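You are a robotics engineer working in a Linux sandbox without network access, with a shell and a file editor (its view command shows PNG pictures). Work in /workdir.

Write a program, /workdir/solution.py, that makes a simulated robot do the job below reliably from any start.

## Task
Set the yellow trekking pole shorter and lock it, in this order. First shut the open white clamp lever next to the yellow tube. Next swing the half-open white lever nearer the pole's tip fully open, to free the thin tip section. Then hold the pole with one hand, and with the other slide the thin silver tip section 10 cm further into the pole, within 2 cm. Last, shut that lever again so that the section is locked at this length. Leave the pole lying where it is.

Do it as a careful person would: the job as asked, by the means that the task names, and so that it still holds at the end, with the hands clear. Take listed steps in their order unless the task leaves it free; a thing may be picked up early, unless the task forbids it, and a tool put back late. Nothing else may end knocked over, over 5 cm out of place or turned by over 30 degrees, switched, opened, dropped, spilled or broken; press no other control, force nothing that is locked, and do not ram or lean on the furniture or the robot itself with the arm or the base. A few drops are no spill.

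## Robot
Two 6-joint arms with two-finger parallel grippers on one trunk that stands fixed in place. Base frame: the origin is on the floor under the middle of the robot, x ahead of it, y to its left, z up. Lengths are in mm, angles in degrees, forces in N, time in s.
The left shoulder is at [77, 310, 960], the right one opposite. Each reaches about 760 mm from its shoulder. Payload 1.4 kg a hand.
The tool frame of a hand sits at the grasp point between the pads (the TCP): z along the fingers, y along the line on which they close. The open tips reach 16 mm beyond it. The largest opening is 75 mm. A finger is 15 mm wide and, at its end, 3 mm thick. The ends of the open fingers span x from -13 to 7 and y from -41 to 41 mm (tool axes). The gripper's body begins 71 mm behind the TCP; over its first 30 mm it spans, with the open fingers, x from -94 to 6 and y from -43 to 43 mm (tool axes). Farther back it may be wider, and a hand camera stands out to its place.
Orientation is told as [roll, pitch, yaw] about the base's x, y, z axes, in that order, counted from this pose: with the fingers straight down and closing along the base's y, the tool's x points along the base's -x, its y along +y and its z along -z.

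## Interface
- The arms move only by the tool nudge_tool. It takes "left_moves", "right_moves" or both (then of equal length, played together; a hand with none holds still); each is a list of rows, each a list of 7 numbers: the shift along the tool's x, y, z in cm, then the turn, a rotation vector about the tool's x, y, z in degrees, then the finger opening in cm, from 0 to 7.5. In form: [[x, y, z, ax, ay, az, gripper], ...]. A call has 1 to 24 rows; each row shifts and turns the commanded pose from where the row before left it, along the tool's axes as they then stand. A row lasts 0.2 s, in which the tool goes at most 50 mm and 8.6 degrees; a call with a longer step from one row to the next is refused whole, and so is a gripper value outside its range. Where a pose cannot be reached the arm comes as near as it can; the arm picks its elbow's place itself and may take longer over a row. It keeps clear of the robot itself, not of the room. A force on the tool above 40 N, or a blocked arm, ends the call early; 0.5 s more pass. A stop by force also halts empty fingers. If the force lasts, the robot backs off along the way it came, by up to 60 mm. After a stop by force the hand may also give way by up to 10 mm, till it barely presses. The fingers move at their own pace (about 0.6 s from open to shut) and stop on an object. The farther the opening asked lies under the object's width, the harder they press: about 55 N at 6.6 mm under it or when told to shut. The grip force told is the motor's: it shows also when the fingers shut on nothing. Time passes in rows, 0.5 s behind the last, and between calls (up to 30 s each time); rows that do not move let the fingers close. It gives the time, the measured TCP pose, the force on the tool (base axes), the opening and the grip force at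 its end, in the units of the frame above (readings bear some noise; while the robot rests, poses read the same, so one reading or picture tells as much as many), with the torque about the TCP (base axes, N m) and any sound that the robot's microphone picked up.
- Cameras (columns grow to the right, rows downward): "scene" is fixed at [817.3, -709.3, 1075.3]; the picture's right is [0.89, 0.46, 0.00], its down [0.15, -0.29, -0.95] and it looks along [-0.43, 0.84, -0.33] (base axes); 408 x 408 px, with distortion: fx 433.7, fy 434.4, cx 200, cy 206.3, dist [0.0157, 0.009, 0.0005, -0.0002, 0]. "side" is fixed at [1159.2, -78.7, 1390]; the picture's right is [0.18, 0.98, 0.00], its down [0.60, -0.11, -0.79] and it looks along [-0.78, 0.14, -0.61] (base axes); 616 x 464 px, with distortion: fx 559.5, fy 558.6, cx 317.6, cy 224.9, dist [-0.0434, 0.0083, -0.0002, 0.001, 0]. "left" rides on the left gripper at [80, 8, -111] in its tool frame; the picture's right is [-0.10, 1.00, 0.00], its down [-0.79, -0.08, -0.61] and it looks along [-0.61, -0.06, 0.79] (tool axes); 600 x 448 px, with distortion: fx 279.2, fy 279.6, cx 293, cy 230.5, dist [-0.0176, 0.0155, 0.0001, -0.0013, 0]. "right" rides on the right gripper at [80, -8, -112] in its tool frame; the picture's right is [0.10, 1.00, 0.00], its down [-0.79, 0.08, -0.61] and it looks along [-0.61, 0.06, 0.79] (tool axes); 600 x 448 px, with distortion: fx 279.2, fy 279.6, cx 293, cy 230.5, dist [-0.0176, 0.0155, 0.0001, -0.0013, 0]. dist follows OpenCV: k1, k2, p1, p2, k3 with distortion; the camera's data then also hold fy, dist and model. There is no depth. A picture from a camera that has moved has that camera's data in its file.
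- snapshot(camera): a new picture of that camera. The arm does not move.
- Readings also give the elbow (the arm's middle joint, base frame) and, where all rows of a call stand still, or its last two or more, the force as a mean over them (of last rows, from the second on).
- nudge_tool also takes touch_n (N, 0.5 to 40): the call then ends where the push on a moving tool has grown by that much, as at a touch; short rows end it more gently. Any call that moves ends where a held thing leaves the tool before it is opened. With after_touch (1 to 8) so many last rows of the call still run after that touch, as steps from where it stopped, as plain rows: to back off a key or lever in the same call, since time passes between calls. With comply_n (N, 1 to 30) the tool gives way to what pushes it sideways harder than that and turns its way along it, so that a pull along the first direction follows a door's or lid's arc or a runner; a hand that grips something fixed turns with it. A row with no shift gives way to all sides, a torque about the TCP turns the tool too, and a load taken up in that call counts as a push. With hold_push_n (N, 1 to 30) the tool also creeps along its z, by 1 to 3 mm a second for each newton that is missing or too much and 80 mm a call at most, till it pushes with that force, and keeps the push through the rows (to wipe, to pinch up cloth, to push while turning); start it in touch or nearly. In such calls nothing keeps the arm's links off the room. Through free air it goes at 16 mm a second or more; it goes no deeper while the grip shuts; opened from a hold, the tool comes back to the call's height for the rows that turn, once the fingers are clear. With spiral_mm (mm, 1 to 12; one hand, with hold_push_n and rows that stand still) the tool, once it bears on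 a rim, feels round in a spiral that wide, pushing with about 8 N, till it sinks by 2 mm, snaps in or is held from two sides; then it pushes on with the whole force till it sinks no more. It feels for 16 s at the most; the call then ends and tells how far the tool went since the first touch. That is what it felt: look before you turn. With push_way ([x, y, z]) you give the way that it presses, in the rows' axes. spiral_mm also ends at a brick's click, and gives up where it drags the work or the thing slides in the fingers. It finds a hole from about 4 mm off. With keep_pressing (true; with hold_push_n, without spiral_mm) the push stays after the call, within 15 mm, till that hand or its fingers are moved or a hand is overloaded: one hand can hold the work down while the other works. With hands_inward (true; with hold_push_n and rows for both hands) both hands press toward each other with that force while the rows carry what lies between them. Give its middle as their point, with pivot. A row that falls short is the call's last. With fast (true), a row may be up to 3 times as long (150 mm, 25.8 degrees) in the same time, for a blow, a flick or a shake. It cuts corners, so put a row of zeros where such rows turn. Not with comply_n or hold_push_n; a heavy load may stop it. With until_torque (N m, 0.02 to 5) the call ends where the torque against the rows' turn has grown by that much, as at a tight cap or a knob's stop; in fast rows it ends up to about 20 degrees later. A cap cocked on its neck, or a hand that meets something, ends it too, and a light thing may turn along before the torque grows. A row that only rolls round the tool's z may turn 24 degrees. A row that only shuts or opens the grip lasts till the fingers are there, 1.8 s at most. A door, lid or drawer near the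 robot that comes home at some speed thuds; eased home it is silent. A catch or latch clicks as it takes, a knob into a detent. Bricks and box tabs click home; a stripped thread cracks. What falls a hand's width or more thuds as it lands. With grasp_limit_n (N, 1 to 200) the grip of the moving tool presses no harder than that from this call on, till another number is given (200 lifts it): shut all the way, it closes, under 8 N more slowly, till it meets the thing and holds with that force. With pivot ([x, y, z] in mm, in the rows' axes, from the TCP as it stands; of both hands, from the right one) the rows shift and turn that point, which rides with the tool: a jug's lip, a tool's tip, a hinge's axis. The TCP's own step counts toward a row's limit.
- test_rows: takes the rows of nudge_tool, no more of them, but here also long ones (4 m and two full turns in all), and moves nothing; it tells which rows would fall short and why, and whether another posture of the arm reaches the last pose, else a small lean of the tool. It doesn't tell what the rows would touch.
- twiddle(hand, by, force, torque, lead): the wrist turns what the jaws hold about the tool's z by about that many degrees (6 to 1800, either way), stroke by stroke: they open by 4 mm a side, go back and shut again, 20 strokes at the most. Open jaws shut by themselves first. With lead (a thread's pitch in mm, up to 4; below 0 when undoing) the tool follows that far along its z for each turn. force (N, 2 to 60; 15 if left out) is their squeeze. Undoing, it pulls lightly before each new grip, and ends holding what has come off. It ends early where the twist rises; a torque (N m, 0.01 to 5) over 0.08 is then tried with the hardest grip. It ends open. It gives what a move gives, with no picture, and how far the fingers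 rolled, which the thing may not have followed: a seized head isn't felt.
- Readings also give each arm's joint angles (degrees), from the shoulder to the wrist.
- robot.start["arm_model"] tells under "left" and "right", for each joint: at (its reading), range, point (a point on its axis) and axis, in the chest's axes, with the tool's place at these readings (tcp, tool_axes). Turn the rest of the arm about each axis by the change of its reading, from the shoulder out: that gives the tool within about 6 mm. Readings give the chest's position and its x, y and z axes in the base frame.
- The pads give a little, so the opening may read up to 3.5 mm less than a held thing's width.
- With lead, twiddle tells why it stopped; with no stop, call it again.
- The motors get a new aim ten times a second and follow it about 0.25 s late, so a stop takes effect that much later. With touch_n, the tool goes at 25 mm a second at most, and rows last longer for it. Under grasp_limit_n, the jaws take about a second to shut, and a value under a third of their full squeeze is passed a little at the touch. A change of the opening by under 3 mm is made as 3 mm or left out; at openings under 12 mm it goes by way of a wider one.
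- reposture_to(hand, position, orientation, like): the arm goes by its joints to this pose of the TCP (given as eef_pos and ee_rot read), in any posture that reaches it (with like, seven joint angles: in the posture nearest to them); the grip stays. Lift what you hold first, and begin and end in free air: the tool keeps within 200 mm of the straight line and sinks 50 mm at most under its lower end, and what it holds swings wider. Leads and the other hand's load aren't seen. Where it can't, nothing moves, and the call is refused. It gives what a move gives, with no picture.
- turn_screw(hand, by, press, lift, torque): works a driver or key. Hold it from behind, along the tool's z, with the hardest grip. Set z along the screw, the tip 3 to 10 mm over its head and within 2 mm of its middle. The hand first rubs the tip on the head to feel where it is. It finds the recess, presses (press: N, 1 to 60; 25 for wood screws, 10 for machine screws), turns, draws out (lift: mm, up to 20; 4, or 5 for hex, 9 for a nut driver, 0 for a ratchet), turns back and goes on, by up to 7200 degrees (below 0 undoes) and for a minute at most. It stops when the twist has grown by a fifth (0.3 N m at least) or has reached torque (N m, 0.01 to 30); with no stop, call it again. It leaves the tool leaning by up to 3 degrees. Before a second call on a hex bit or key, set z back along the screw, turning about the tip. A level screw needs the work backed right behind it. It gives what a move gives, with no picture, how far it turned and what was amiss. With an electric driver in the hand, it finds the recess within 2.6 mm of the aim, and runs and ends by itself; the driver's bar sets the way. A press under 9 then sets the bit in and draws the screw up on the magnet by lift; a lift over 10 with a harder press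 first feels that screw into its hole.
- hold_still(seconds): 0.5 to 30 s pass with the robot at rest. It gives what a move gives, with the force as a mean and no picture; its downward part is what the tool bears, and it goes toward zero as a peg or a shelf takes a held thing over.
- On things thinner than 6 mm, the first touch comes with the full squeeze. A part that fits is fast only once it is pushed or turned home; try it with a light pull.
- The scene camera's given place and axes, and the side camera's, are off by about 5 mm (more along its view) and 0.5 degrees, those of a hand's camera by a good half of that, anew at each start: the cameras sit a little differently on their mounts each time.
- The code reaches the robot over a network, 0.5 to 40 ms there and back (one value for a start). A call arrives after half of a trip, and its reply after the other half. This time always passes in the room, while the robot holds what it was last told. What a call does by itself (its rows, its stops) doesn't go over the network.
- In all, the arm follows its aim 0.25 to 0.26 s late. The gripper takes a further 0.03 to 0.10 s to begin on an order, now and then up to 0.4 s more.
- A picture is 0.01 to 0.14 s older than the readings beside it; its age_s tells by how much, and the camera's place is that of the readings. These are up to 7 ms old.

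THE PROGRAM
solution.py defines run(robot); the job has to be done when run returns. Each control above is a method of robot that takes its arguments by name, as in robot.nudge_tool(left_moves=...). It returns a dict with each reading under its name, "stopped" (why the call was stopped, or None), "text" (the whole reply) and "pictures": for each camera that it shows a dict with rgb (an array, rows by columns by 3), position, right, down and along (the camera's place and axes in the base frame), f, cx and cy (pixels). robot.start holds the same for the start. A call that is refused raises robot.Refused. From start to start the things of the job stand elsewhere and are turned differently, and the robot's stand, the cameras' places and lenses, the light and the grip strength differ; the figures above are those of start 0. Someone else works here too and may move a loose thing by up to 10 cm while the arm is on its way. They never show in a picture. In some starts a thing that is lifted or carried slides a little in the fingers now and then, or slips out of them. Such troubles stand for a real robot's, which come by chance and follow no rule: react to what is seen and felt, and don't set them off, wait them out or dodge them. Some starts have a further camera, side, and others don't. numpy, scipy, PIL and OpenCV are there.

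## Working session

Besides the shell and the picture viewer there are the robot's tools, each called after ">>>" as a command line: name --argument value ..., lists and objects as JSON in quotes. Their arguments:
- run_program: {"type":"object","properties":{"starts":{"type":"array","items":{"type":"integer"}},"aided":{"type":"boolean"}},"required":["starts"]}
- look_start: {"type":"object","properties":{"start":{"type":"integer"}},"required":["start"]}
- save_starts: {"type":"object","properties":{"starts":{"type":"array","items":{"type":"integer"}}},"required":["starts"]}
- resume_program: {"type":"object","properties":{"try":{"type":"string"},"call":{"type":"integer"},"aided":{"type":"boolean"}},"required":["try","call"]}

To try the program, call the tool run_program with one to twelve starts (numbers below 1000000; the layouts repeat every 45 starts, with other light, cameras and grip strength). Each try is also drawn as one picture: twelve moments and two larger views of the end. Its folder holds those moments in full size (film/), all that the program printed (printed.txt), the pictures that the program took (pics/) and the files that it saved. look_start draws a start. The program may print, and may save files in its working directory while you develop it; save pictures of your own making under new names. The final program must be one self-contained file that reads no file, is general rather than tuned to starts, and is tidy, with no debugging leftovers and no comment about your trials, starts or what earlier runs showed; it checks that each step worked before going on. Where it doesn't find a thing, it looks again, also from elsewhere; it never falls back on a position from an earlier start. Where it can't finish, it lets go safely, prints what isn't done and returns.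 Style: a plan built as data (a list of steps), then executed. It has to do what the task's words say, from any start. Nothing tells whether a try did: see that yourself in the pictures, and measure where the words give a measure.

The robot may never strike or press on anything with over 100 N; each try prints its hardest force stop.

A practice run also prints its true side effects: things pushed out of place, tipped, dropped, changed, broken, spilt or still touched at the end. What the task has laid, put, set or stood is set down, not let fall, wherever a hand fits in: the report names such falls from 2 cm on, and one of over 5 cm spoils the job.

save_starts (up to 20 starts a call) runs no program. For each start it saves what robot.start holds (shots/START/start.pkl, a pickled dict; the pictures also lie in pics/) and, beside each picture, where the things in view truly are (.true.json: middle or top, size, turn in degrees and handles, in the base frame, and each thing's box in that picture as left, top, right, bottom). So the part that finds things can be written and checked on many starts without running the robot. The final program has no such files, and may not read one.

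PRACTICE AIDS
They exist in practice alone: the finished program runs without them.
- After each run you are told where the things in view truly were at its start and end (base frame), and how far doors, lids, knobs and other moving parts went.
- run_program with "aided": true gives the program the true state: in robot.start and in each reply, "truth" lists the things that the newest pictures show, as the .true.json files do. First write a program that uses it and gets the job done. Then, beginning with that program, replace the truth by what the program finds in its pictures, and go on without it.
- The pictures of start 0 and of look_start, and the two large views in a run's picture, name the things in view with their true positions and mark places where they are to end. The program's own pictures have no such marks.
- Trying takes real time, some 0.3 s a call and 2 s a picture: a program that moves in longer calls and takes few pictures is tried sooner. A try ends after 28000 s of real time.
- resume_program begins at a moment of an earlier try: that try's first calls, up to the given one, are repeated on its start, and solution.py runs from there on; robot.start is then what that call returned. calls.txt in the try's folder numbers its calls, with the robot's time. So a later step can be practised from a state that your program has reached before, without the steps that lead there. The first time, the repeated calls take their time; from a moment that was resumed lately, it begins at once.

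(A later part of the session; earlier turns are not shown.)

```bash
cd /workdir && cat src/c_view.py
```

```text
# ---------------------------------------------------------------- pictures

class View:
    """A picture with its camera model and the colour features that tell the pole's parts."""

    def __init__(self, picture):
        self.eye = np.array(picture["position"], float)
        u, _, vt = np.linalg.svd(np.array([picture[k] for k in ("right", "down", "along")], float))
        self.axes = u @ vt
        self.focal = np.array([picture["f"], picture.get("fy", picture["f"])])
        self.centre = np.array([picture["cx"], picture["cy"]])
        self.dist = np.array(picture.get("dist", np.zeros(5)), float)
        r, g, b = cv2.split(cv2.GaussianBlur(picture["rgb"].astype(np.float32), (0, 0), 0.7))
        yellow = np.clip((np.minimum(r, g) - b - np.abs(r - g)) / (r + g + b + 40), 0, None) / 0.16
        grey = np.clip((b - r) / (r + b + 20), -0.4, 0.05) / 0.2
        dark = -np.log((r + g + b) / 3 + 12)
        self.features = np.stack([yellow, grey, 0.6 * dark + 0.4 * grey, dark / 0.7])
        self.clear = np.ones(r.shape, np.uint8)

    def project(self, points):
        local = (points - self.eye) @ self.axes.T
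        depth = np.maximum(local[..., 2], 1.0)
        x, y = np.clip(local[..., 0] / depth, -2, 2), np.clip(local[..., 1] / depth, -2, 2)
        k1, k2, p1, p2, k3 = self.dist
        rr = x * x + y * y
        capped = np.minimum(rr, 2.5)
        gain = 1 + capped * (k1 + capped * (k2 + capped * k3))
        lensed = np.stack([x * gain + 2 * p1 * x * y + p2 * (rr + 2 * x * x),
                           y * gain + p1 * (rr + 2 * y * y) + 2 * p2 * x * y], -1)
        return lensed * self.focal + self.centre

    def rays(self, pixels):
        matrix = np.array([[self.focal[0], 0, self.centre[0]], [0, self.focal[1], self.centre[1]], [0, 0, 1]])
        flat = cv2.undistortPoints(np.array(pixels, float).reshape(-1, 1, 2), matrix, self.dist)[:, 0]
        return unit(np.column_stack([flat, np.ones(len(flat))]) @ self.axes)

    def hide(self, points, margin):
        """Leave out the part of the picture that a convex body covers."""
        hull = cv2.convexHull(np.round(self.project(points)).astype(np.int32))
        cv2.fillConvexPoly(self.clear, hull, 0)
        cv2.polylines(self.clear, [hull], True, 0, 2 * margin + 1)

    def sample(self, channel, pixels):
        """Interpolated feature values; NaN where the picture does not show them."""
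        rows, columns = self.clear.shape
        x, y = pixels[..., 0], pixels[..., 1]
        inside = (x >= 0) & (x < columns - 1) & (y >= 0) & (y < rows - 1)
        i, j = np.clip(y, 0, rows - 2).astype(int), np.clip(x, 0, columns - 2).astype(int)
        u, v, f = x - j, y - i, self.features
        value = ((f[channel, i, j] * (1 - u) + f[channel, i, j + 1] * u) * (1 - v)
                 + (f[channel, i + 1, j] * (1 - u) + f[channel, i + 1, j + 1] * u) * v)
        return np.where(inside & (self.clear[i, j] > 0), value, np.nan)

    def contrast(self, pole, edges, changes, depth):
        """For each change of the pole's pose: by how much each edge's channel is higher at this depth inside than outside."""
        step = edges.inward * depth[:, None]
        inner, outer = (self.sample(edges.channel, self.project(pole.world(bent(edges.points, changes, k * step)))) for k in (1, -1))
        return inner - outer

    def match(self, pole, edges, changes, width):
        """How well the pole as a whole fits; the wider, the more roughly it is judged."""
        contrast = np.clip(self.contrast(pole, edges, changes, width * edges.depth), -0.5, 1) - 0.25
        return np.nan_to_num(contrast) @ (np.where(edges.rings, 3.0, np.where(edges.channel == YELLOW, 1.5, 1.0)) * (edges.depth > 1))

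    def ring_score(self, pole, rings, base):
        """A function that tells how exactly the colour borders and scale marks fit, for changes with the base's outline."""
        shifts = np.linspace(-60, 60, 481)
        table = sum(np.nan_to_num(np.tanh(self.contrast(pole, rings, base + np.outer(shifts, np.eye(6)[0]), np.minimum(rings.depth, depth))) - 0.1)
                    for depth in (1, 2, 4, 8)) * np.where(rings.depth > 1, 0.6, 0.3)
        eye = pole.local(self.eye)
        front, start = eye * (0, 1, 1), bent(rings.points, base) - eye

        def score(changes):
            rays = bent(rings.points, changes) - eye
            apparent = rays[..., 0] * (start @ front) / (rays @ front) - start[:, 0]
            rows = np.round(np.interp(apparent, shifts[[0, -1]], (0, len(shifts) - 1))).astype(int)
            return table[rows, np.arange(len(start))].sum(1)
        return score

    def edge_offsets(self, channel, pixels, ways, reach):
        """Seek each edge across itself: how far along its way it lies and how strong it is (NaN if hidden)."""
        steps = np.arange(-reach - 1.5, reach + 1.6, 0.5)
        profile = self.sample(channel[:, None], pixels[:, None] + steps[:, None] * ways[:, None])
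        rise = profile[:, 4:] - profile[:, :-4]
        seen = np.isfinite(rise).all(1)
        rise, steps = np.nan_to_num(rise), steps[2:-2]
        best = 1 + np.argmax(rise[:, 1:-1] * np.exp(-0.5 * (steps[1:-1] / reach) ** 2), 1)
        low, peak, high = (rise[np.arange(len(best)), best + k] for k in (-1, 0, 1))
        offset = steps[best] + 0.5 * np.clip(0.5 * (low - high) / np.minimum(low - 2 * peak + high, -1e-6), -1, 1)
        return offset, np.where(seen, np.clip(peak / 0.35, 0, 1), np.nan)


@dataclass
class Fit:
    pole: Pole
    change: np.ndarray
    match: float
    share: float                            # of the edges in view that were found
    yellow: float                           # how many edge points of the yellow tube were found


def search(scores, mean, doubt, samples, hint):
    """The change, drawn about the mean, that does best under the scores, which are applied in turn. The hint is tried too."""
    rng = np.random.default_rng(0)
    information = np.linalg.inv(doubt)
    elite = np.array([mean, hint])
    changes = np.vstack([rng.multivariate_normal(mean, 1.5 * doubt, samples), rng.multivariate_normal(hint, 0.1 * doubt, samples // 4)])
    for score in scores:
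        changes = np.vstack([elite, changes])
        merit = score(changes) - 0.6 * np.einsum("ni,ij,nj->n", changes - mean, information, changes - mean)
        elite = changes[np.argsort(-merit)[:20]]
        scatter = rng.multivariate_normal(0 * mean, 0.5 * np.cov(elite.T) + 0.002 * doubt, samples // 3)
        scatter[::2] *= 0.3
        scatter[::3, 0] += rng.normal(0, np.sqrt(doubt[0, 0]), len(scatter[::3]))
        changes = elite[rng.integers(0, 10, len(scatter))] + scatter
    return elite[0]


def align_edges(view, pole, edges, change, reaches):
    """Least-squares fit of the edges to the picture's. Gives the change, its covariance and how well each was found.

    Each side of each kind of tube may look thinner than it is: blur does that, and bare metal mirrors the table.
    """
    eye = pole.local(view.eye)
    across = np.cross(np.eye(3)[0], unit(eye * (0, 1, 1)))
    scale = view.focal[0] / np.linalg.norm(edges.points - eye, axis=1)
    sides = [side * edges.inward @ across > 0.5 for side in (-1, 1)]
    thinning = np.column_stack([side * (edges.channel == channel) for channel in (YELLOW, GREY, BLACK) for side in sides]
                               + [side * (edges.channel == GREY) * (np.sign(edges.points[:, 0] - MOUTH) == part) * scale
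                                  for part in (-1, 1) for side in sides])
    mirrored = 0.6 * (1 + np.array([-1, 1, -1, 1]) * across[2]) ** 2
    mean = np.r_[np.zeros(6), np.full(6, 0.1), 0.7 * mirrored]
    prior = block_diag(np.linalg.inv(pole.doubt), np.eye(6) / 0.7 ** 2, np.diag((0.4 + mirrored) ** -2))
    state = np.r_[change, mean[6:]]
    for reach in reaches:
        nudged = view.project(pole.world(bent(edges.points, state[:6] + 0.05 * np.eye(7, 6, -1))))
        ways = unit(view.project(pole.world(bent(edges.points, state[:6], 0.5 * edges.inward))) - nudged[0] + 1e-9)
        jacobian = np.hstack([((nudged[1:] - nudged[0]) * ways).sum(-1).T / 0.05, thinning])
        offset, strength = view.edge_offsets(edges.channel, nudged[0] + (thinning @ state[6:])[:, None] * ways, ways, reach)
        step = np.zeros(len(state))
        for _ in range(4):
            miss = offset - jacobian @ step
            weight = np.where(edges.rings, 0.25, 0.1) * np.nan_to_num(strength) * edges.sharpness / (1 + (miss / (0.4 * reach)) ** 2) ** 2
            information = prior + jacobian.T @ (weight[:, None] * jacobian)
            step = np.linalg.solve(information, jacobian.T @ (weight * offset) + prior @ (mean - state))
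        state = state + step
    return state[:6], np.linalg.inv(information)[:6, :6], strength * (np.abs(miss) < 1.5)


def fit_pole(view, pole, samples=1200):
    """Fit the pole to a picture, with its present doubt as the prior: roughly, then across itself, then along itself."""
    rough = pole.edges(view.eye, 12.0)
    scores = [partial(view.match, pole, rough, width=width) for width in (0.9, 0.9, 0.9, 0.7, 0.5, 0.35)]
    change = search(scores, np.zeros(6), pole.doubt, samples, np.zeros(6))
    edges = pole.changed(change * (1, 1, 1, 1, 1, 0), pole.doubt).edges(view.eye, 5.0)
    edges = edges.where(edges.sharpness > 0)
    outline = align_edges(view, pole, edges.where(~edges.rings), change, (5, 4, 3))[0]
    across = np.cross(np.eye(3)[0], unit(pole.local(view.eye) * (0, 1, 1)))[1:]
    sideways = np.array([[0, *across, 0, 0, 0], [0, 0, 0, *across, 0]])
    gain = pole.doubt @ sideways.T @ np.linalg.inv(sideways @ pole.doubt @ sideways.T + np.diag([0.1, 0.03]) ** 2)
    change = search([view.ring_score(pole, edges.where(edges.rings), outline)] * 6, gain @ sideways @ outline,
                    pole.doubt - gain @ sideways @ pole.doubt, 6 * samples, outline)
    change, doubt, found = align_edges(view, pole, edges, change, (2.5, 2, 2, 2))
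    fitted = pole.changed(change, doubt)
    match = view.match(fitted, fitted.edges(view.eye, 12.0), np.zeros(6), 0.6)
    return Fit(fitted, change, match, np.nansum(found) / max(np.isfinite(found).sum(), 40), np.nansum(found[edges.channel == YELLOW]))


def pole_guesses(view, setting, tilt):
    """Level poles with this setting that would explain the long yellow patches of a picture, the likeliest first."""
    guesses = []
    for level in (0.75, 1.1):
        _, labels, stats, _ = cv2.connectedComponentsWithStats((view.features[YELLOW] * view.clear > level).astype(np.uint8))
        for label in [k for k in 1 + np.argsort(-stats[1:, cv2.CC_STAT_AREA])[:8] if stats[k, cv2.CC_STAT_AREA] > 40]:
            pixels = np.argwhere(labels == label)[:, ::-1].astype(float)
            middle = pixels.mean(0)
            _, spread, ways = np.linalg.svd(pixels - middle, full_matrices=False)
            rays = view.rays(middle + np.percentile((pixels - middle) @ ways[0], (1, 99))[:, None] * ways[0])
            if spread[0] < 2 * spread[1] or rays[:, 2].max() > -0.05:
                continue
            drops = rays / -rays[:, 2:]
            drops *= np.diff(YELLOW_TUBE) / np.linalg.norm(drops[1] - drops[0])
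            for share, order, end in itertools.product((1.0, 0.87, 0.75, 0.62, 0.5, 0.38), (1, -1), (0, 1)):
                ends = view.eye + share * drops[::order]
                axis = unit(ends[1] - ends[0])
                pole = Pole(ends[end] - YELLOW_TUBE[end] * axis, axis, np.zeros((6, 6)), **setting)
                if 500 < pole.origin[2] < 900 and np.hypot(*pole.origin[:2]) < 1000:
                    sight = np.r_[0.07 * (ends[end] - view.eye) @ pole.frame, 0, 0, 0]
                    guesses.append(replace(pole, doubt=np.outer(sight, sight)).loosened(ends.mean(0), (0, tilt, 3), (8, 4, 4), 4.0))
    return sorted(guesses, key=lambda pole: -view.match(pole, pole.edges(view.eye, 12.0), np.zeros(6), 0.9))


def find_pole(view, setting, tilt):
    """Fits of the likeliest guesses that point each way."""
    guesses = pole_guesses(view, setting, tilt)
    ways = ([pole for pole in guesses if sign * pole.axis @ guesses[0].axis > 0][:2] for sign in (1, -1))
    return [fit_pole(view, pole, 600) for poles in ways for pole in poles]


def measure_lever(view, pole, lever):
    """The lever's angle and the pole's roll under which the white blade best matches the picture, and how well it does."""
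    t = LEVER_PLACES[lever]
    middle = view.project(pole.world([t, -8, 20]))
    if np.isnan(view.sample(DARK, middle)):
        return pole.levers[lever], pole.roll, 0.0
    scale = view.focal[0] / ((pole.world([t, -8, 20]) - view.eye) @ view.axes[2])
    half = int(48 * scale)
    corner = np.round(middle) - half
    grid = corner + np.indices((2 * half, 2 * half)).T
    white = 0.8 * view.sample(GREY, grid) - 0.7 * view.sample(DARK, grid)
    clamp = view.sample(DARK, view.project(pole.world([[t - k, s, 8] for k in range(14, 24, 2) for s in (-4, 0, 4)])))
    white = np.nan_to_num(np.clip(white + 0.7 * np.nanmedian(np.r_[clamp, -5.5]) - 0.25, 0, 0.8) / 0.8, nan=0.3).astype(np.float32)
    ring = np.array([[np.cos(k), np.sin(k)] for k in np.arange(8) * np.pi / 4])
    slack = max(1, round(1.2 * scale))

    def match(angle, roll):
        section = blade_points(angle)[:, None] + BLADE[:, None, 2:3] * ring
        sides = [np.dstack([np.repeat(t + side * BLADE[:, 3:], len(ring), 1), section]) for side in (-1, 1)]
        pixels = view.project(replace(pole, roll=roll).world(np.concatenate(sides, 1))) - corner
        mask = np.zeros(white.shape, np.uint8)
        for pair in zip(pixels, pixels[1:]):
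            cv2.fillConvexPoly(mask, cv2.convexHull(np.round(16 * np.vstack(pair)).astype(np.int32)), 1, shift=4)
        mask = mask[slack:-slack, slack:-slack].astype(np.float32)
        rim = mask - cv2.GaussianBlur(mask, (0, 0), 2.2 * scale)
        full = (rim * mask).sum() + 1e-6
        found = cv2.matchTemplate(white, rim, cv2.TM_CCORR).max()
        return (found - 0.3 * full) / scale ** 2 - (roll / 4) ** 2, found / full

    angle = max(range(0, 111, 10), key=lambda angle: match(angle, pole.roll))
    options = itertools.product(np.clip(angle + np.arange(-15, 16, 5), 0, LEVER_OPEN), pole.roll + np.arange(-9, 10, 3))
    angle, roll = max(set(options), key=lambda option: match(*option))
    return angle, roll, match(angle, roll)[1]


def measure_silver(view, pole):
    """The length of the bare tip tube, by where the darker ferrule and its point best fit, and how clearly they do."""
    lengths = np.arange(20.0, 340.0)
    front = unit(pole.local(view.eye) * (0, 1, 1))
    across = np.cross(np.eye(3)[0], front)

    def mean(channel, steps, offsets):
        points = (MOUTH + lengths[:, None, None, None] + np.array(steps)[:, None, None]) * np.eye(3)[0] + np.array(offsets)
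        return view.sample(channel, view.project(pole.world(points))).mean((1, 2))

    face, middle = [u * across + 6.5 * front for u in (-3, -1.5, 0, 1.5, 3)], [0 * across]
    ring = sum(np.tanh(2 * (mean(DARK, steps, face) - mean(DARK, -steps, face))) for steps in (np.arange(1, 4), np.arange(2, 12), np.arange(4, 30)))
    point = np.tanh(mean(GREY, range(55, 68), middle) - mean(GREY, range(84, 97), middle))
    score = np.nan_to_num(ring) / 3 + np.nan_to_num(point)
    best = np.argmax(score)
    return lengths[best], score[best] - score[np.abs(lengths - lengths[best]) > 15].max()


def locate_pole(views, setting):
    """The pole that best explains the pictures together, or None. Each comes with its camera's error in degrees and mm."""
    found = [(fit, view) for view, degrees, _ in views for fit in find_pole(view, setting, 0.2 + degrees) if fit.yellow > 20]
    best, best_match = None, 50.0
    for fit, source in sorted(found, key=lambda pair: -pair[0].match)[:3]:
        degrees, shift = next(error for view, *error in views if view is source)
        pole, match = fit.pole.loosened(source.eye, degrees, shift), fit.match
        for view, degrees, shift in views:
            if view is not source:
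                other = fit_pole(view, pole.loosened(view.eye, degrees, shift), 600)
                match += max(other.match, 0)
                if other.match > 40:
                    gain = pole.doubt @ np.linalg.inv(pole.loosened(view.eye, degrees, shift).doubt + other.pole.doubt)
                    pole = pole.changed(gain @ other.change, pole.doubt - gain @ pole.doubt)
        if match > best_match:
            best, best_match = pole, match
    return best


class Bearing:
    """Where the pole lies in one arm's readings, and the skew by which the hand is really turned from its reading."""

    def __init__(self, pole):
        self.pole = pole.loosened(pole.world([-100, 0, 0]), (0, 1.2, 1.2), 13.0)
        self.skew = np.zeros(3)
        self.doubt = block_diag(self.pole.doubt, 3.0 ** 2 * np.eye(3))

    def pose(self, place, axes, point):
        """The TCP and tool axes, as read, that put a point of the tool at the place, given in pole coordinates."""
        return self.pole.world(place - axes @ point), turn(-self.skew) @ self.pole.frame @ axes

    def loosen(self, centre, degrees, shift, skew, slide=0.0):
        added = replace(self.pole, doubt=np.zeros((6, 6))).loosened(centre, degrees, shift, slide).doubt
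        self.doubt = self.doubt + block_diag(added, skew ** 2 * np.eye(3))

    def expected(self, tcp):
        """The pole as the camera should show it, and how that depends on the bearing."""
        pole, back = self.pole, turn(-self.skew)
        effect = np.hstack([np.eye(6), -pole.turn_effect(tcp)])
        return replace(pole, origin=tcp + back @ (pole.origin - tcp), axis=back @ pole.axis,
                       roll=pole.roll - self.skew @ pole.axis, doubt=effect @ self.doubt @ effect.T), effect

    def update(self, tcp, fit):
        expected, effect = self.expected(tcp)
        gain = self.doubt @ effect.T @ np.linalg.inv(expected.doubt)
        step = gain @ fit.change
        self.doubt = self.doubt - gain @ (expected.doubt - fit.pole.doubt) @ gain.T
        self.pole, self.skew = self.pole.changed(step[:6], self.doubt[:6, :6]), self.skew + step[6:]
```

```bash
cd /workdir && cat src/d_arm.py src/e_stance.py src/f_hand.py
```

```text
# ---------------------------------------------------------------- arms

TIP = 16.0                                  # the fingertips reach this far beyond the TCP
HAND_BALLS = np.array([                     # x, y, z in tool axes and radius: the hand without its fingertips
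    [-25, 0, -22, 10], [-50, 0, -52, 12], [0, 0, -40, 14],
    [-80, 30, -82, 18], [-80, -30, -82, 18], [-8, 42, -76, 18], [-8, -42, -76, 18],
    [-44, 28, -92, 28], [-44, -28, -92, 28], [-44, 0, -135, 42], [-44, 0, -180, 45],
    [30, 0, -118, 14], [82, 0, -113, 24]], float)
TCP = np.zeros(3)
FINGERTIP = np.array([2.0, 0.0, TIP])       # the point between the fingertips
FINGER = np.array([                         # corners of one finger; y counts from its pad
    [6, 0, 16], [-2, 0, 16], [6, 3, 16], [6, 8, -12], [6, 22, -42], [6, 22, -64], [6, 0, -64],
    [-21, 0, -2], [-55, 0, -45], [-55, 0, -64]], float)
FINGER_EDGES = np.array([[0, 0.18, -0.98], [0, -0.18, -0.98], [-0.72, 0, -0.69]])     # from the fingertips upwards
FINGER_OUTLINE = np.array([                 # one finger as the hand's camera sees it, from the outer side round the tip
    [6, 17.7, -34], [6, 8, -11], [6, 5.4, 2], [6, 3, 16], [6, -0.6, 16], [-16, 0, -2], [-36, 0, -32]], float)
CAMERA = np.array([80.0, 0.0, -111.0])
PALM = np.array(list(itertools.product((6, -94), (-55, 55), (-62, -105))), float)
JOINT_FRICTION = np.array([0.15, 0.6, 0.25, 0.3, 0.2, 0.2])          # degrees that a joint trails its command
LONGEST_LEAD = np.array([1.5, 4.0, 5.0, 4.0, 2.5, 2.5])              # degrees of friction and sag, at the most
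JOINT_STIFFNESS = np.array([80.0, 80.0, 80.0, 10.0, 10.0, 10.0])     # N m per radian


def angle_about(axis, start, end):
    """The turn about the axis that takes one direction to the other."""
    return np.degrees(np.arctan2(np.cross(start, end) @ axis, (start * end).sum(-1) - (start @ axis) * (end @ axis)))


class Arm:
    """Kinematics of one arm. Every method takes joint angles with any number of leading axes."""
    JOINTS = [0, 1, 3, 4, 5, 6]

    def __init__(self, model, chest, chest_axes):
        self.home = np.array(model["at"])[self.JOINTS]
        self.limits = np.array(model["range"])[self.JOINTS]
        self.points = chest + np.array(model["point"])[self.JOINTS] @ chest_axes
        self.shafts = unit(np.array(model["axis"])[self.JOINTS] @ chest_axes)
        self.tcp = chest + np.array(model["tcp"]) @ chest_axes
        u, _, vt = np.linalg.svd((np.array(model["tool_axes"]) @ chest_axes).T)
        self.axes = u @ vt

    def forward(self, joints):
        """TCP, tool axes, and a point and the direction of each joint's axis."""
        joints = np.asarray(joints, float)
        lead = joints.shape[:-1]
        spins = turn((self.shafts * (joints - self.home)[..., None]).reshape(-1, 3)).reshape(*lead, 6, 3, 3)
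        spin, shift = np.broadcast_to(np.eye(3), (*lead, 3, 3)), np.zeros((*lead, 3))
        points, shafts = [], []
        for k in range(6):
            points.append(spin @ self.points[k] + shift)
            shafts.append(spin @ self.shafts[k])
            spin = spin @ spins[..., k, :, :]
            shift = points[-1] - spin @ self.points[k]
        return spin @ self.tcp + shift, spin @ self.axes, np.stack(points, -2), np.stack(shafts, -2)

    def inverse(self, tcp, axes, least_bend=0.0):
        """Elbow-up joint angles for the poses; where the arm is too short, it points towards them with its elbow bent that much."""
        shape = np.broadcast_shapes(np.shape(tcp)[:-1], np.shape(axes)[:-2])
        tcp = np.broadcast_to(tcp, (*shape, 3)).reshape(-1, 3)
        spin = np.broadcast_to(axes, (*shape, 3, 3)).reshape(-1, 3, 3) @ self.axes.T
        base, shoulder, elbow, pitch, swing, roll = self.points
        upright, level, _, _, side, shaft = self.shafts
        wrist = roll + shaft * ((swing - roll) @ shaft)
        goal = tcp + spin @ (wrist - self.tcp) - base
        q0 = angle_about(upright, wrist - base, goal)
        back = turn(-q0[:, None] * upright)
        goal = base + (back @ goal[..., None])[..., 0]
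        basis = np.column_stack([level, unit(side - level * (side @ level)), unit(np.cross(level, side))])
        basis[:, 1:] *= np.sign(basis[:, 2] @ shaft)
        skew = angle_about(basis[:, 1], basis[:, 2], shaft)
        bend, q4, q5 = Rotation.from_matrix(basis.T @ back @ spin @ turn(skew * basis[:, 1]) @ basis).as_euler("XYZ", degrees=True).T
        q4 = (q4 - skew) * np.sign(basis[:, 1] @ side)
        reach = goal - turn(bend[:, None] * level) @ (wrist - pitch) - shoulder
        upper, fore = elbow - shoulder, pitch - elbow
        a, b = np.linalg.norm(upper), np.linalg.norm(fore)
        cosine = ((reach ** 2).sum(1) - a * a - b * b) / (2 * a * b)
        q2 = np.degrees(np.arccos(np.clip(cosine, -1, np.cos(np.radians(least_bend))))) - angle_about(level, upper, fore)
        q1 = angle_about(level, upper + turn(q2[:, None] * level) @ fore, reach)
        joints = (self.home + np.column_stack([q0, q1, q2, bend - q1 - q2, q4, q5]) + 180) % 360 - 180
        return joints.reshape(*shape, 6)

    def room(self, joints):
        """How far each joint is from its limits; the elbow counts as at its limit when it is nearly straight."""
        return np.minimum(joints - self.limits[:, 0] - (0, 0, 30, 0, 0, 0), self.limits[:, 1] - joints)

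    def rows_between(self, start, end, pace):
        """How many rows a straight move of the joints takes at this many mm a row."""
        tcp, axes, _, _ = self.forward(np.linspace(start, end, 13))
        steps = np.linalg.norm(np.diff(tcp, axis=0), axis=1) / pace
        turns = np.linalg.norm(rotvec(axes[1:] @ axes[:-1].transpose(0, 2, 1)), axis=1) / 5.5
        return int(12 * max(steps.max(), turns.max())) + 1

    def deflection(self, joints, force):
        """How far the joints' command must lead for the fingertips to push with this force."""
        tcp, axes, points, shafts = self.forward(joints)
        return np.degrees(np.cross(shafts, tcp + TIP * axes[:, 2] - points) @ force / 1000 / JOINT_STIFFNESS)

    def balls(self, joints):
        """Balls (x, y, z, radius) that fill the hand and then the arm."""
        tcp, axes, points, _ = self.forward(joints)
        hand = tcp[..., None, :] + HAND_BALLS[:, :3] @ np.swapaxes(axes, -1, -2)
        links = [points[..., k, :] + share * (points[..., k + 1, :] - points[..., k, :])
                 for k in (1, 2, 3) for share in (0.0, 0.25, 0.5, 0.75)] + [points[..., 4, :]]
        centres = np.concatenate([hand, np.stack(links, -2)], -2)
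        radii = np.r_[HAND_BALLS[:, 3], np.full(len(links), 45.0)]
        return np.concatenate([centres, np.broadcast_to(radii[:, None], (*centres.shape[:-1], 1))], -1)

    def trunk_gap(self, balls):
        """Distance from the hand to the cross beam that carries the arms."""
        centre, half = np.array([40.0, 0.0, self.points[1, 2] - 135]), np.array([118.0, 437.0, 38.0])
        hand = balls[..., :len(HAND_BALLS), :]
        return (np.linalg.norm(np.maximum(np.abs(hand[..., :3] - centre) - half, 0), axis=-1) - hand[..., 3]).min(-1)


def gap_between(balls, others):
    apart = np.linalg.norm(balls[..., :, None, :3] - others[..., None, :, :3], axis=-1)
    return (apart - balls[..., :, None, 3] - others[..., None, :, 3]).min((-1, -2))


# ---------------------------------------------------------------- choosing how each hand stands

HOVER = 80.0                                # height of the first look over each action
GRIP_HEIGHT = 5.0                           # of the TCP over the axis of a gripped tube
SLIDE = 100.0


@dataclass
class Stance:
    """Where along the pole a hand works, how it is turned in pole coordinates, and how well that suits the arm."""
    t: float
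    axes: np.ndarray
    cost: float
    balls: np.ndarray


def shortfall(value, wanted, scale):
    return (np.maximum(wanted - value, 0) / scale) ** 2


def grip_cost(axes):
    """A tube on a table is best gripped with both fingers equally low."""
    return (np.degrees(np.arcsin(axes[:, 2, 1])) / 12) ** 2


def poke_cost(axes, way, overhang):
    """The fingers must not lean over a lever that they push; the camera sees best across the pole."""
    edges = FINGER_EDGES @ axes.transpose(0, 2, 1)
    leaning = np.degrees(np.arctan2(way * edges[..., 1], edges[..., 2])).max(-1)
    return shortfall(-leaning, -overhang, 5) + shortfall(edges[..., 2].min(-1), 0.3, 0.1) + 1.5 * axes[:, 0, 0] ** 2


@dataclass
class Action:
    """What decides a stance: places along the pole with their costs, and stops (dt, s, h) that must all be reached."""
    places: dict
    stops: list
    spins: range
    point: np.ndarray
    cost: object
    keep_off: tuple = ()                    # balls (t, s, h, radius) that the fingers must clear too


def grip_action(places, runs, keep_off):
    stops = [(dt, 0, GRIP_HEIGHT + h) for dt in runs for h in (HOVER, 0)]
    return Action(places, stops, range(-90, 91, 180), TCP, grip_cost, keep_off)


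def poke_action(lever, stops, way, overhang):
    stops = [(0, s, h) for s, h in [(-10, 25 + HOVER), *stops]]
    return Action({LEVER_PLACES[lever]: 0}, stops, range(0, 360, 15), FINGERTIP, partial(poke_cost, way=way, overhang=overhang))


HOLDING = grip_action({-130: 0.6, -160: 0.2, -190: 0, -220: 0, -245: 0.4}, [0], [(-360, 0, 5, 30)])
SLIDING = grip_action({MOUTH + 45: 0.5, MOUTH + 60: 0, MOUTH + 72: 0.1, MOUTH + 85: 0.3}, [-5, SLIDE], [(LEVER_PLACES[LOWER], -12, 32, 38)])
SWEEPING = [poke_action(lever, [(-50, 55), (-50, 31), (3, 28)], 1, 45) for lever in (UPPER, LOWER)]
PRESSING = [poke_action(lever, [(0, 45), (5, 17)], 0, 45) for lever in (UPPER, LOWER)]
OPENING = poke_action(LOWER, [(25, 60), (25, 25), (-30, 30)], -1, 15)


def rate_stances(arm, bearing, action):
    """The best ways for the arm to stand for the action, the best first."""
    options = itertools.product(action.places, action.spins, range(-54, 55, 6), range(-48, 49, 6))
    t, spin, side_lean, lean = np.array(list(options), float).T
    x, y, z = np.eye(3)
    axes = turn(side_lean[:, None] * x) @ turn(lean[:, None] * y) @ turn(spin[:, None] * z) @ np.column_stack([y, x, -z])
    joints = arm.inverse(*bearing.pose(t[:, None, None] * x + np.array(action.stops, float), axes[:, None], action.point))
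    fits = (arm.room(joints) > 2).all((1, 2))
    if not fits.any():
        raise Failure("the arms cannot reach the pole as it lies")
    t, side_lean, lean, axes, joints = (values[fits] for values in (t, side_lean, lean, axes, joints))
    pole, balls = bearing.pole, arm.balls(joints)
    hand = balls[..., :len(HAND_BALLS), :]
    handle = [[*pole.world([k, 0, 6]), 24] for k in range(-470, -340, 25)]
    levers = [[*pole.world([k, s, 30]), 14] for k in LEVER_PLACES for s in (-24, -5)]
    shaft = [[*pole.world([k, 0, 0]), 11] for k in range(-330, 400, 15)]
    cost = (shortfall(arm.room(joints), 16, 5).sum(-1) + shortfall(joints[..., 2], 65, 16)
            + shortfall(arm.trunk_gap(balls), 40, 8)
            + shortfall((hand[..., 2] - hand[..., 3]).min(-1) - pole.origin[2], 8, 4)
            + shortfall(gap_between(hand[..., 2:, :], np.array(handle + levers + shaft)), 20, 5)
            + sum(shortfall(gap_between(hand, np.array([[*pole.world(ball[:3]), ball[3]]])), 0, 5) for ball in action.keep_off)).max(-1)
    cost += (side_lean / 25) ** 2 + (lean / 22) ** 2 + action.cost(axes) + np.array([action.places[k] for k in t])
    return [Stance(t[k], axes[k], cost[k], balls[k]) for k in np.argsort(cost)[:200]]


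def best_beside(stances, other_arm, like=None, unlike=()):
    """The best stance that keeps away from the other arm's balls and is turned like and unlike the given axes, and its cost."""
    apart = gap_between(np.array([stance.balls for stance in stances]), other_arm).min(-1)
    costs = np.array([stance.cost for stance in stances]) + shortfall(apart, 55, 10)
    axes = np.array([stance.axes for stance in stances])
    if like is not None:
        costs += np.linalg.norm(rotvec(axes @ like.T), axis=1) / 120
    for tried in unlike:
        costs += shortfall(np.linalg.norm(rotvec(axes @ tried.T), axis=1), 45, 25)
    return stances[np.argmin(costs)], costs.min()


def choose_hold(holder, worker, bearing):
    """The stance for holding that leaves the other arm the best ways to work, and that arm's first stance."""
    work = [rate_stances(worker, bearing, action) for action in (SWEEPING[UPPER], OPENING, SLIDING)]
    holds = rate_stances(holder, bearing, HOLDING)[:60]
    hold = min(holds, key=lambda hold: hold.cost + sum(best_beside(stances, hold.balls[-1])[1] for stances in work))
    return hold, best_beside(work[0], hold.balls[-1])[0]


def viewpoints(arm, bearing, axes, other_arm, sights, aslant):
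    """Places for the open fingertips, well apart and the best first, from which the camera sees the sights (t, s, h, worth)."""
    sights = np.array(sights, float)
    lowest = 60 + 42 * abs(axes[2, 1])
    places = np.array(list(itertools.product(np.arange(sights[:, 0].min() - 40, sights[:, 0].max() + 41, 12), range(-84, 85, 12),
                                             lowest + np.array([0, 15, 35, 60, 90]))))
    rays = sights[:, :3] - (places + axes @ (CAMERA - FINGERTIP))[:, None]
    x, y, z = np.moveaxis(rays @ axes, -1, 0)
    down, aside = np.degrees(np.arctan2(-x, z)), np.degrees(np.arctan2(np.abs(y), np.hypot(x, z)))
    seen = np.clip(np.minimum.reduce([down, 55 - down, np.maximum(np.minimum(39 - aside, 29 - down), 13 - aside)]) / 5, 0, 1)
    slant = np.abs(unit(rays)) @ (aslant, aslant / 2, 0)
    worth = (seen * (1 + slant) / np.linalg.norm(rays, axis=-1)) @ sights[:, 3]
    joints = arm.inverse(*bearing.pose(places, axes, FINGERTIP))
    balls = arm.balls(joints)
    worth /= 1 + (shortfall(arm.room(joints), 8, 2).sum(-1) + shortfall(gap_between(balls, other_arm), 50, 15)
                  + shortfall(arm.trunk_gap(balls), 35, 8))
    while True:
        best = places[np.argmax(worth)]
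        worth *= 1 - 0.7 * np.exp(-((places - best) ** 2).sum(1) / 40 ** 2)
        yield best

# ---------------------------------------------------------------- moving a hand

WIDE, POKING = 75.0, 8.0                    # finger openings
BRISK, GENTLE, CAREFUL = 32.0, 15.0, 5.0    # mm for each row of a move


def camera_offset(view, tcp, axes, gap):
    """By how much a hand's camera sits off its given place, from where its fingers appear, and the share of them found."""
    points, inward = [], []
    for side in (-1, 1):
        corners = tcp + (FINGER_OUTLINE + (0, gap / 2, 0)) * (1, side, 1) @ axes.T
        for start, end in zip(corners, corners[1:]):
            points += [start + share * (end - start) for share in (np.arange(6) + 0.5) / 6]
            run = view.project(end) - view.project(start)
            inward += [side * unit([run[1], -run[0]])] * 6
    points, inward = np.array(points), np.array(inward)
    channel = np.full(len(points), BLACK)
    options = np.array(list(itertools.product(np.arange(-9, 9.1, 1.5), repeat=3)))
    pixels = view.project(points - (options @ axes.T)[:, None])
    contrast = np.tanh(view.sample(channel, pixels + 2.5 * inward) - view.sample(channel, pixels - 2.5 * inward))
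    offset = options[np.argmax(np.nan_to_num(contrast).sum(1) - 0.5 * (options ** 2).sum(1) / 4 ** 2)]
    for reach in (3, 2.5, 2):
        pixels = view.project(points - (np.vstack([offset, offset + np.eye(3)]) @ axes.T)[:, None])
        miss, strength = view.edge_offsets(channel, pixels[0], inward, reach)
        jacobian = ((pixels[1:] - pixels[0]) * inward).sum(-1).T
        weight = np.nan_to_num(strength) / (1 + miss ** 2)
        offset = offset + np.linalg.solve(jacobian.T @ (weight[:, None] * jacobian) + np.eye(3) / 16, jacobian.T @ (weight * miss) - offset / 16)
    return offset, weight.mean()


def play(robot, hands, paths):
    """Lead each hand's command along its path of joint angles, all together, and take the new readings."""
    length = max(len(path) for path in paths.values())
    paths = {hand: np.pad(path, ((0, length - len(path)), (0, 0)), "edge") for hand, path in paths.items()}
    for first in range(0, length, 24):
        pieces = {hand: path[first:first + 24] for hand, path in paths.items()}
        reply = robot.nudge_tool(**{hand.side + "_moves": hand.rows_along(piece) for hand, piece in pieces.items()})
        for hand in hands:
            hand.read(reply)
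        if reply["stopped"]:
            for hand in hands:
                hand.forget_command()
            raise Failure(reply["stopped"])
        if "out of reach" in reply["text"]:
            for hand in paths:
                hand.forget_command()
            return
        for hand, piece in pieces.items():
            hand.command = piece[-1]


class Hand:
    """One arm. Its joints are soft, so the command leads them by friction and sag, and by any push that is wanted."""

    def __init__(self, robot, side, hands):
        self.robot, self.side, self.hands = robot, side, hands
        start = robot.start
        self.arm = Arm(start["arm_model"][side], np.array(start["chest position"]), np.array(start["chest axes"]))
        self.read(start)
        self.forget_command()
        self.opening = self.gap
        self.bearing = self.last_look = None
        self.camera_offset, self.offset_quality = np.zeros(3), 0.3

    def read(self, reply):
        self.tcp, self.axes = np.array(reply[self.side + "_eef_pos"], float), tool_axes(reply[self.side + "_ee_rot"])
        self.gap = reply[self.side + "_finger_gap"]
        self.joints = self.arm.inverse(self.tcp, self.axes)

    def forget_command(self):
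        self.command, self.lead, self.heading = self.joints, np.zeros(6), np.zeros(6)

    def learn_lead(self):
        """In free air, what the joints fall short of their command is sag and friction."""
        self.lead = np.clip(self.command - self.joints, -LONGEST_LEAD, LONGEST_LEAD)

    @property
    def pole(self):
        return self.bearing.pole

    @property
    def stance_axes(self):
        return self.pole.frame.T @ turn(self.bearing.skew) @ self.axes

    def place(self, point):
        """Where a point of the tool is, in pole coordinates."""
        return self.pole.local(self.tcp) + self.stance_axes @ point

    def joints_for(self, place, axes, point):
        return self.arm.inverse(*self.bearing.pose(np.array(place, float), axes, point), least_bend=17.0)

    def rows_along(self, path):
        tcp, axes, _, _ = self.arm.forward(np.vstack([self.command, path]))
        back = axes[:-1].transpose(0, 2, 1)
        shifts = (back @ np.diff(tcp, axis=0)[..., None])[..., 0]
        return np.column_stack([shifts / 10, rotvec(back @ axes[1:]), np.full(len(path), self.opening / 10)]).tolist()

    def path_through(self, aims, pace):
        """The commands that take the joints to each aim in turn. Friction is taken up first."""
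        command, pieces = self.command, []
        for aim in aims:
            change = np.clip((aim + self.lead - command) / 0.3, -1, 1)
            turnabout = np.abs(change) * (np.sign(change) - self.heading)
            self.heading, self.lead = self.heading + turnabout, self.lead + JOINT_FRICTION * turnabout
            start = command + JOINT_FRICTION * turnabout
            command = np.clip(aim + self.lead, self.arm.limits[:, 0] + 0.5, self.arm.limits[:, 1] - 0.5)
            pieces.append(np.linspace(start, command, self.arm.rows_between(start, command, pace) + 1)[1:])
        return np.vstack(pieces)

    def drive(self, aims, pace):
        play(self.robot, self.hands, {self: self.path_through(aims, pace)})

    def move(self, place, axes, point, pace=GENTLE):
        """Move a point of the tool to a place in pole coordinates without correcting, as where something may be touched."""
        self.drive([self.joints_for(place, axes, point)], pace)

    def go(self, place, axes, point, pace=GENTLE, within=6.0):
        """Move through free air, and correct until the point is that near to the place."""
        for _ in range(5):
            self.move(place, axes, point, pace)
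            self.learn_lead()
            if np.linalg.norm(self.place(point) - place) < within:
                return
        if np.linalg.norm(self.place(point) - place) > within + 12:
            raise Failure(f"the {self.side} hand is kept from its place")

    def feel(self, start, way, axes, point, step, distance):
        """Move a point of the tool on from the start, step by step, until it stalls. Gives how far it got, or None."""
        reached = [(self.place(point) - start) @ way] * 2
        for length in np.arange(step, distance + 3 * step, step):
            self.move(start + length * way, axes, point, CAREFUL)
            reached.append((self.place(point) - start) @ way)
            if length - reached[-1] > 1.6 * step and reached[-1] - reached[-3] < 0.9 * step and len(reached) > 3:
                note("   FELT", step, r1(reached[1:]))
                return reached[-1]
        note("   FELT nothing", step, r1(reached[1:]))
        return None

    def press(self, place, axes, point, forces):
        """Bear down with each force in turn on what a point of the tool touches at the place."""
        touching = self.joints_for(place, axes, point)
        self.drive([touching + self.arm.deflection(touching, -force * UP) for force in forces], BRISK)

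    def give(self):
        """How many mm the arm gives for each newton that it bears down."""
        return np.linalg.norm(self.arm.forward(self.joints + self.arm.deflection(self.joints, -UP))[0] - self.tcp)

    def set_fingers(self, opening):
        if opening != self.opening:
            self.opening = opening
            play(self.robot, self.hands, {self: np.tile(self.command, (3, 1))})

    def view(self):
        """A new picture from the hand's camera, with the hand itself left out."""
        view = View(self.robot.snapshot(camera=self.side)["pictures"][self.side])
        offset, quality = camera_offset(view, self.tcp, self.axes, self.gap)
        if quality > self.offset_quality:
            self.camera_offset, self.offset_quality = offset, quality
        view.eye = view.eye + self.axes @ self.camera_offset
        for body in [(FINGER + (0, self.gap / 2, 0)) * (1, side, 1) for side in (-1, 1)] + [PALM]:
            view.hide(self.tcp + body @ self.axes.T, 4)
        return view

    def look(self, shift=1.0):
        """Correct the bearing from a new picture; the pole may have shifted that much. Gives the picture and the pole in it."""
        if self.last_look is not None:
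            moved = np.linalg.norm(self.tcp - self.last_look[0])
            turned = np.linalg.norm(rotvec(self.axes @ self.last_look[1].T))
            self.bearing.loosen(self.tcp, 0.3 + 0.1 * shift, shift + 0.025 * moved + min(0.1 * turned, 8),
                                0.4 + 0.004 * moved + min(0.04 * turned, 3))
        self.last_look = self.tcp, self.axes
        view = self.view()
        loose = copy(self.bearing)
        loose.loosen(self.tcp, 4.0, 20.0, 0.5)
        fit, loose_fit = (fit_pole(view, bearing.expected(self.tcp)[0]) for bearing in (self.bearing, loose))
        if loose_fit.match > 1.2 * fit.match + 5:
            self.bearing, fit = loose, loose_fit
        if fit.share < 0.4 or fit.match < 8:
            raise Failure(f"the {self.side} camera does not show the pole where it should be")
        self.bearing.update(self.tcp, fit)
        return view, fit.pole
```

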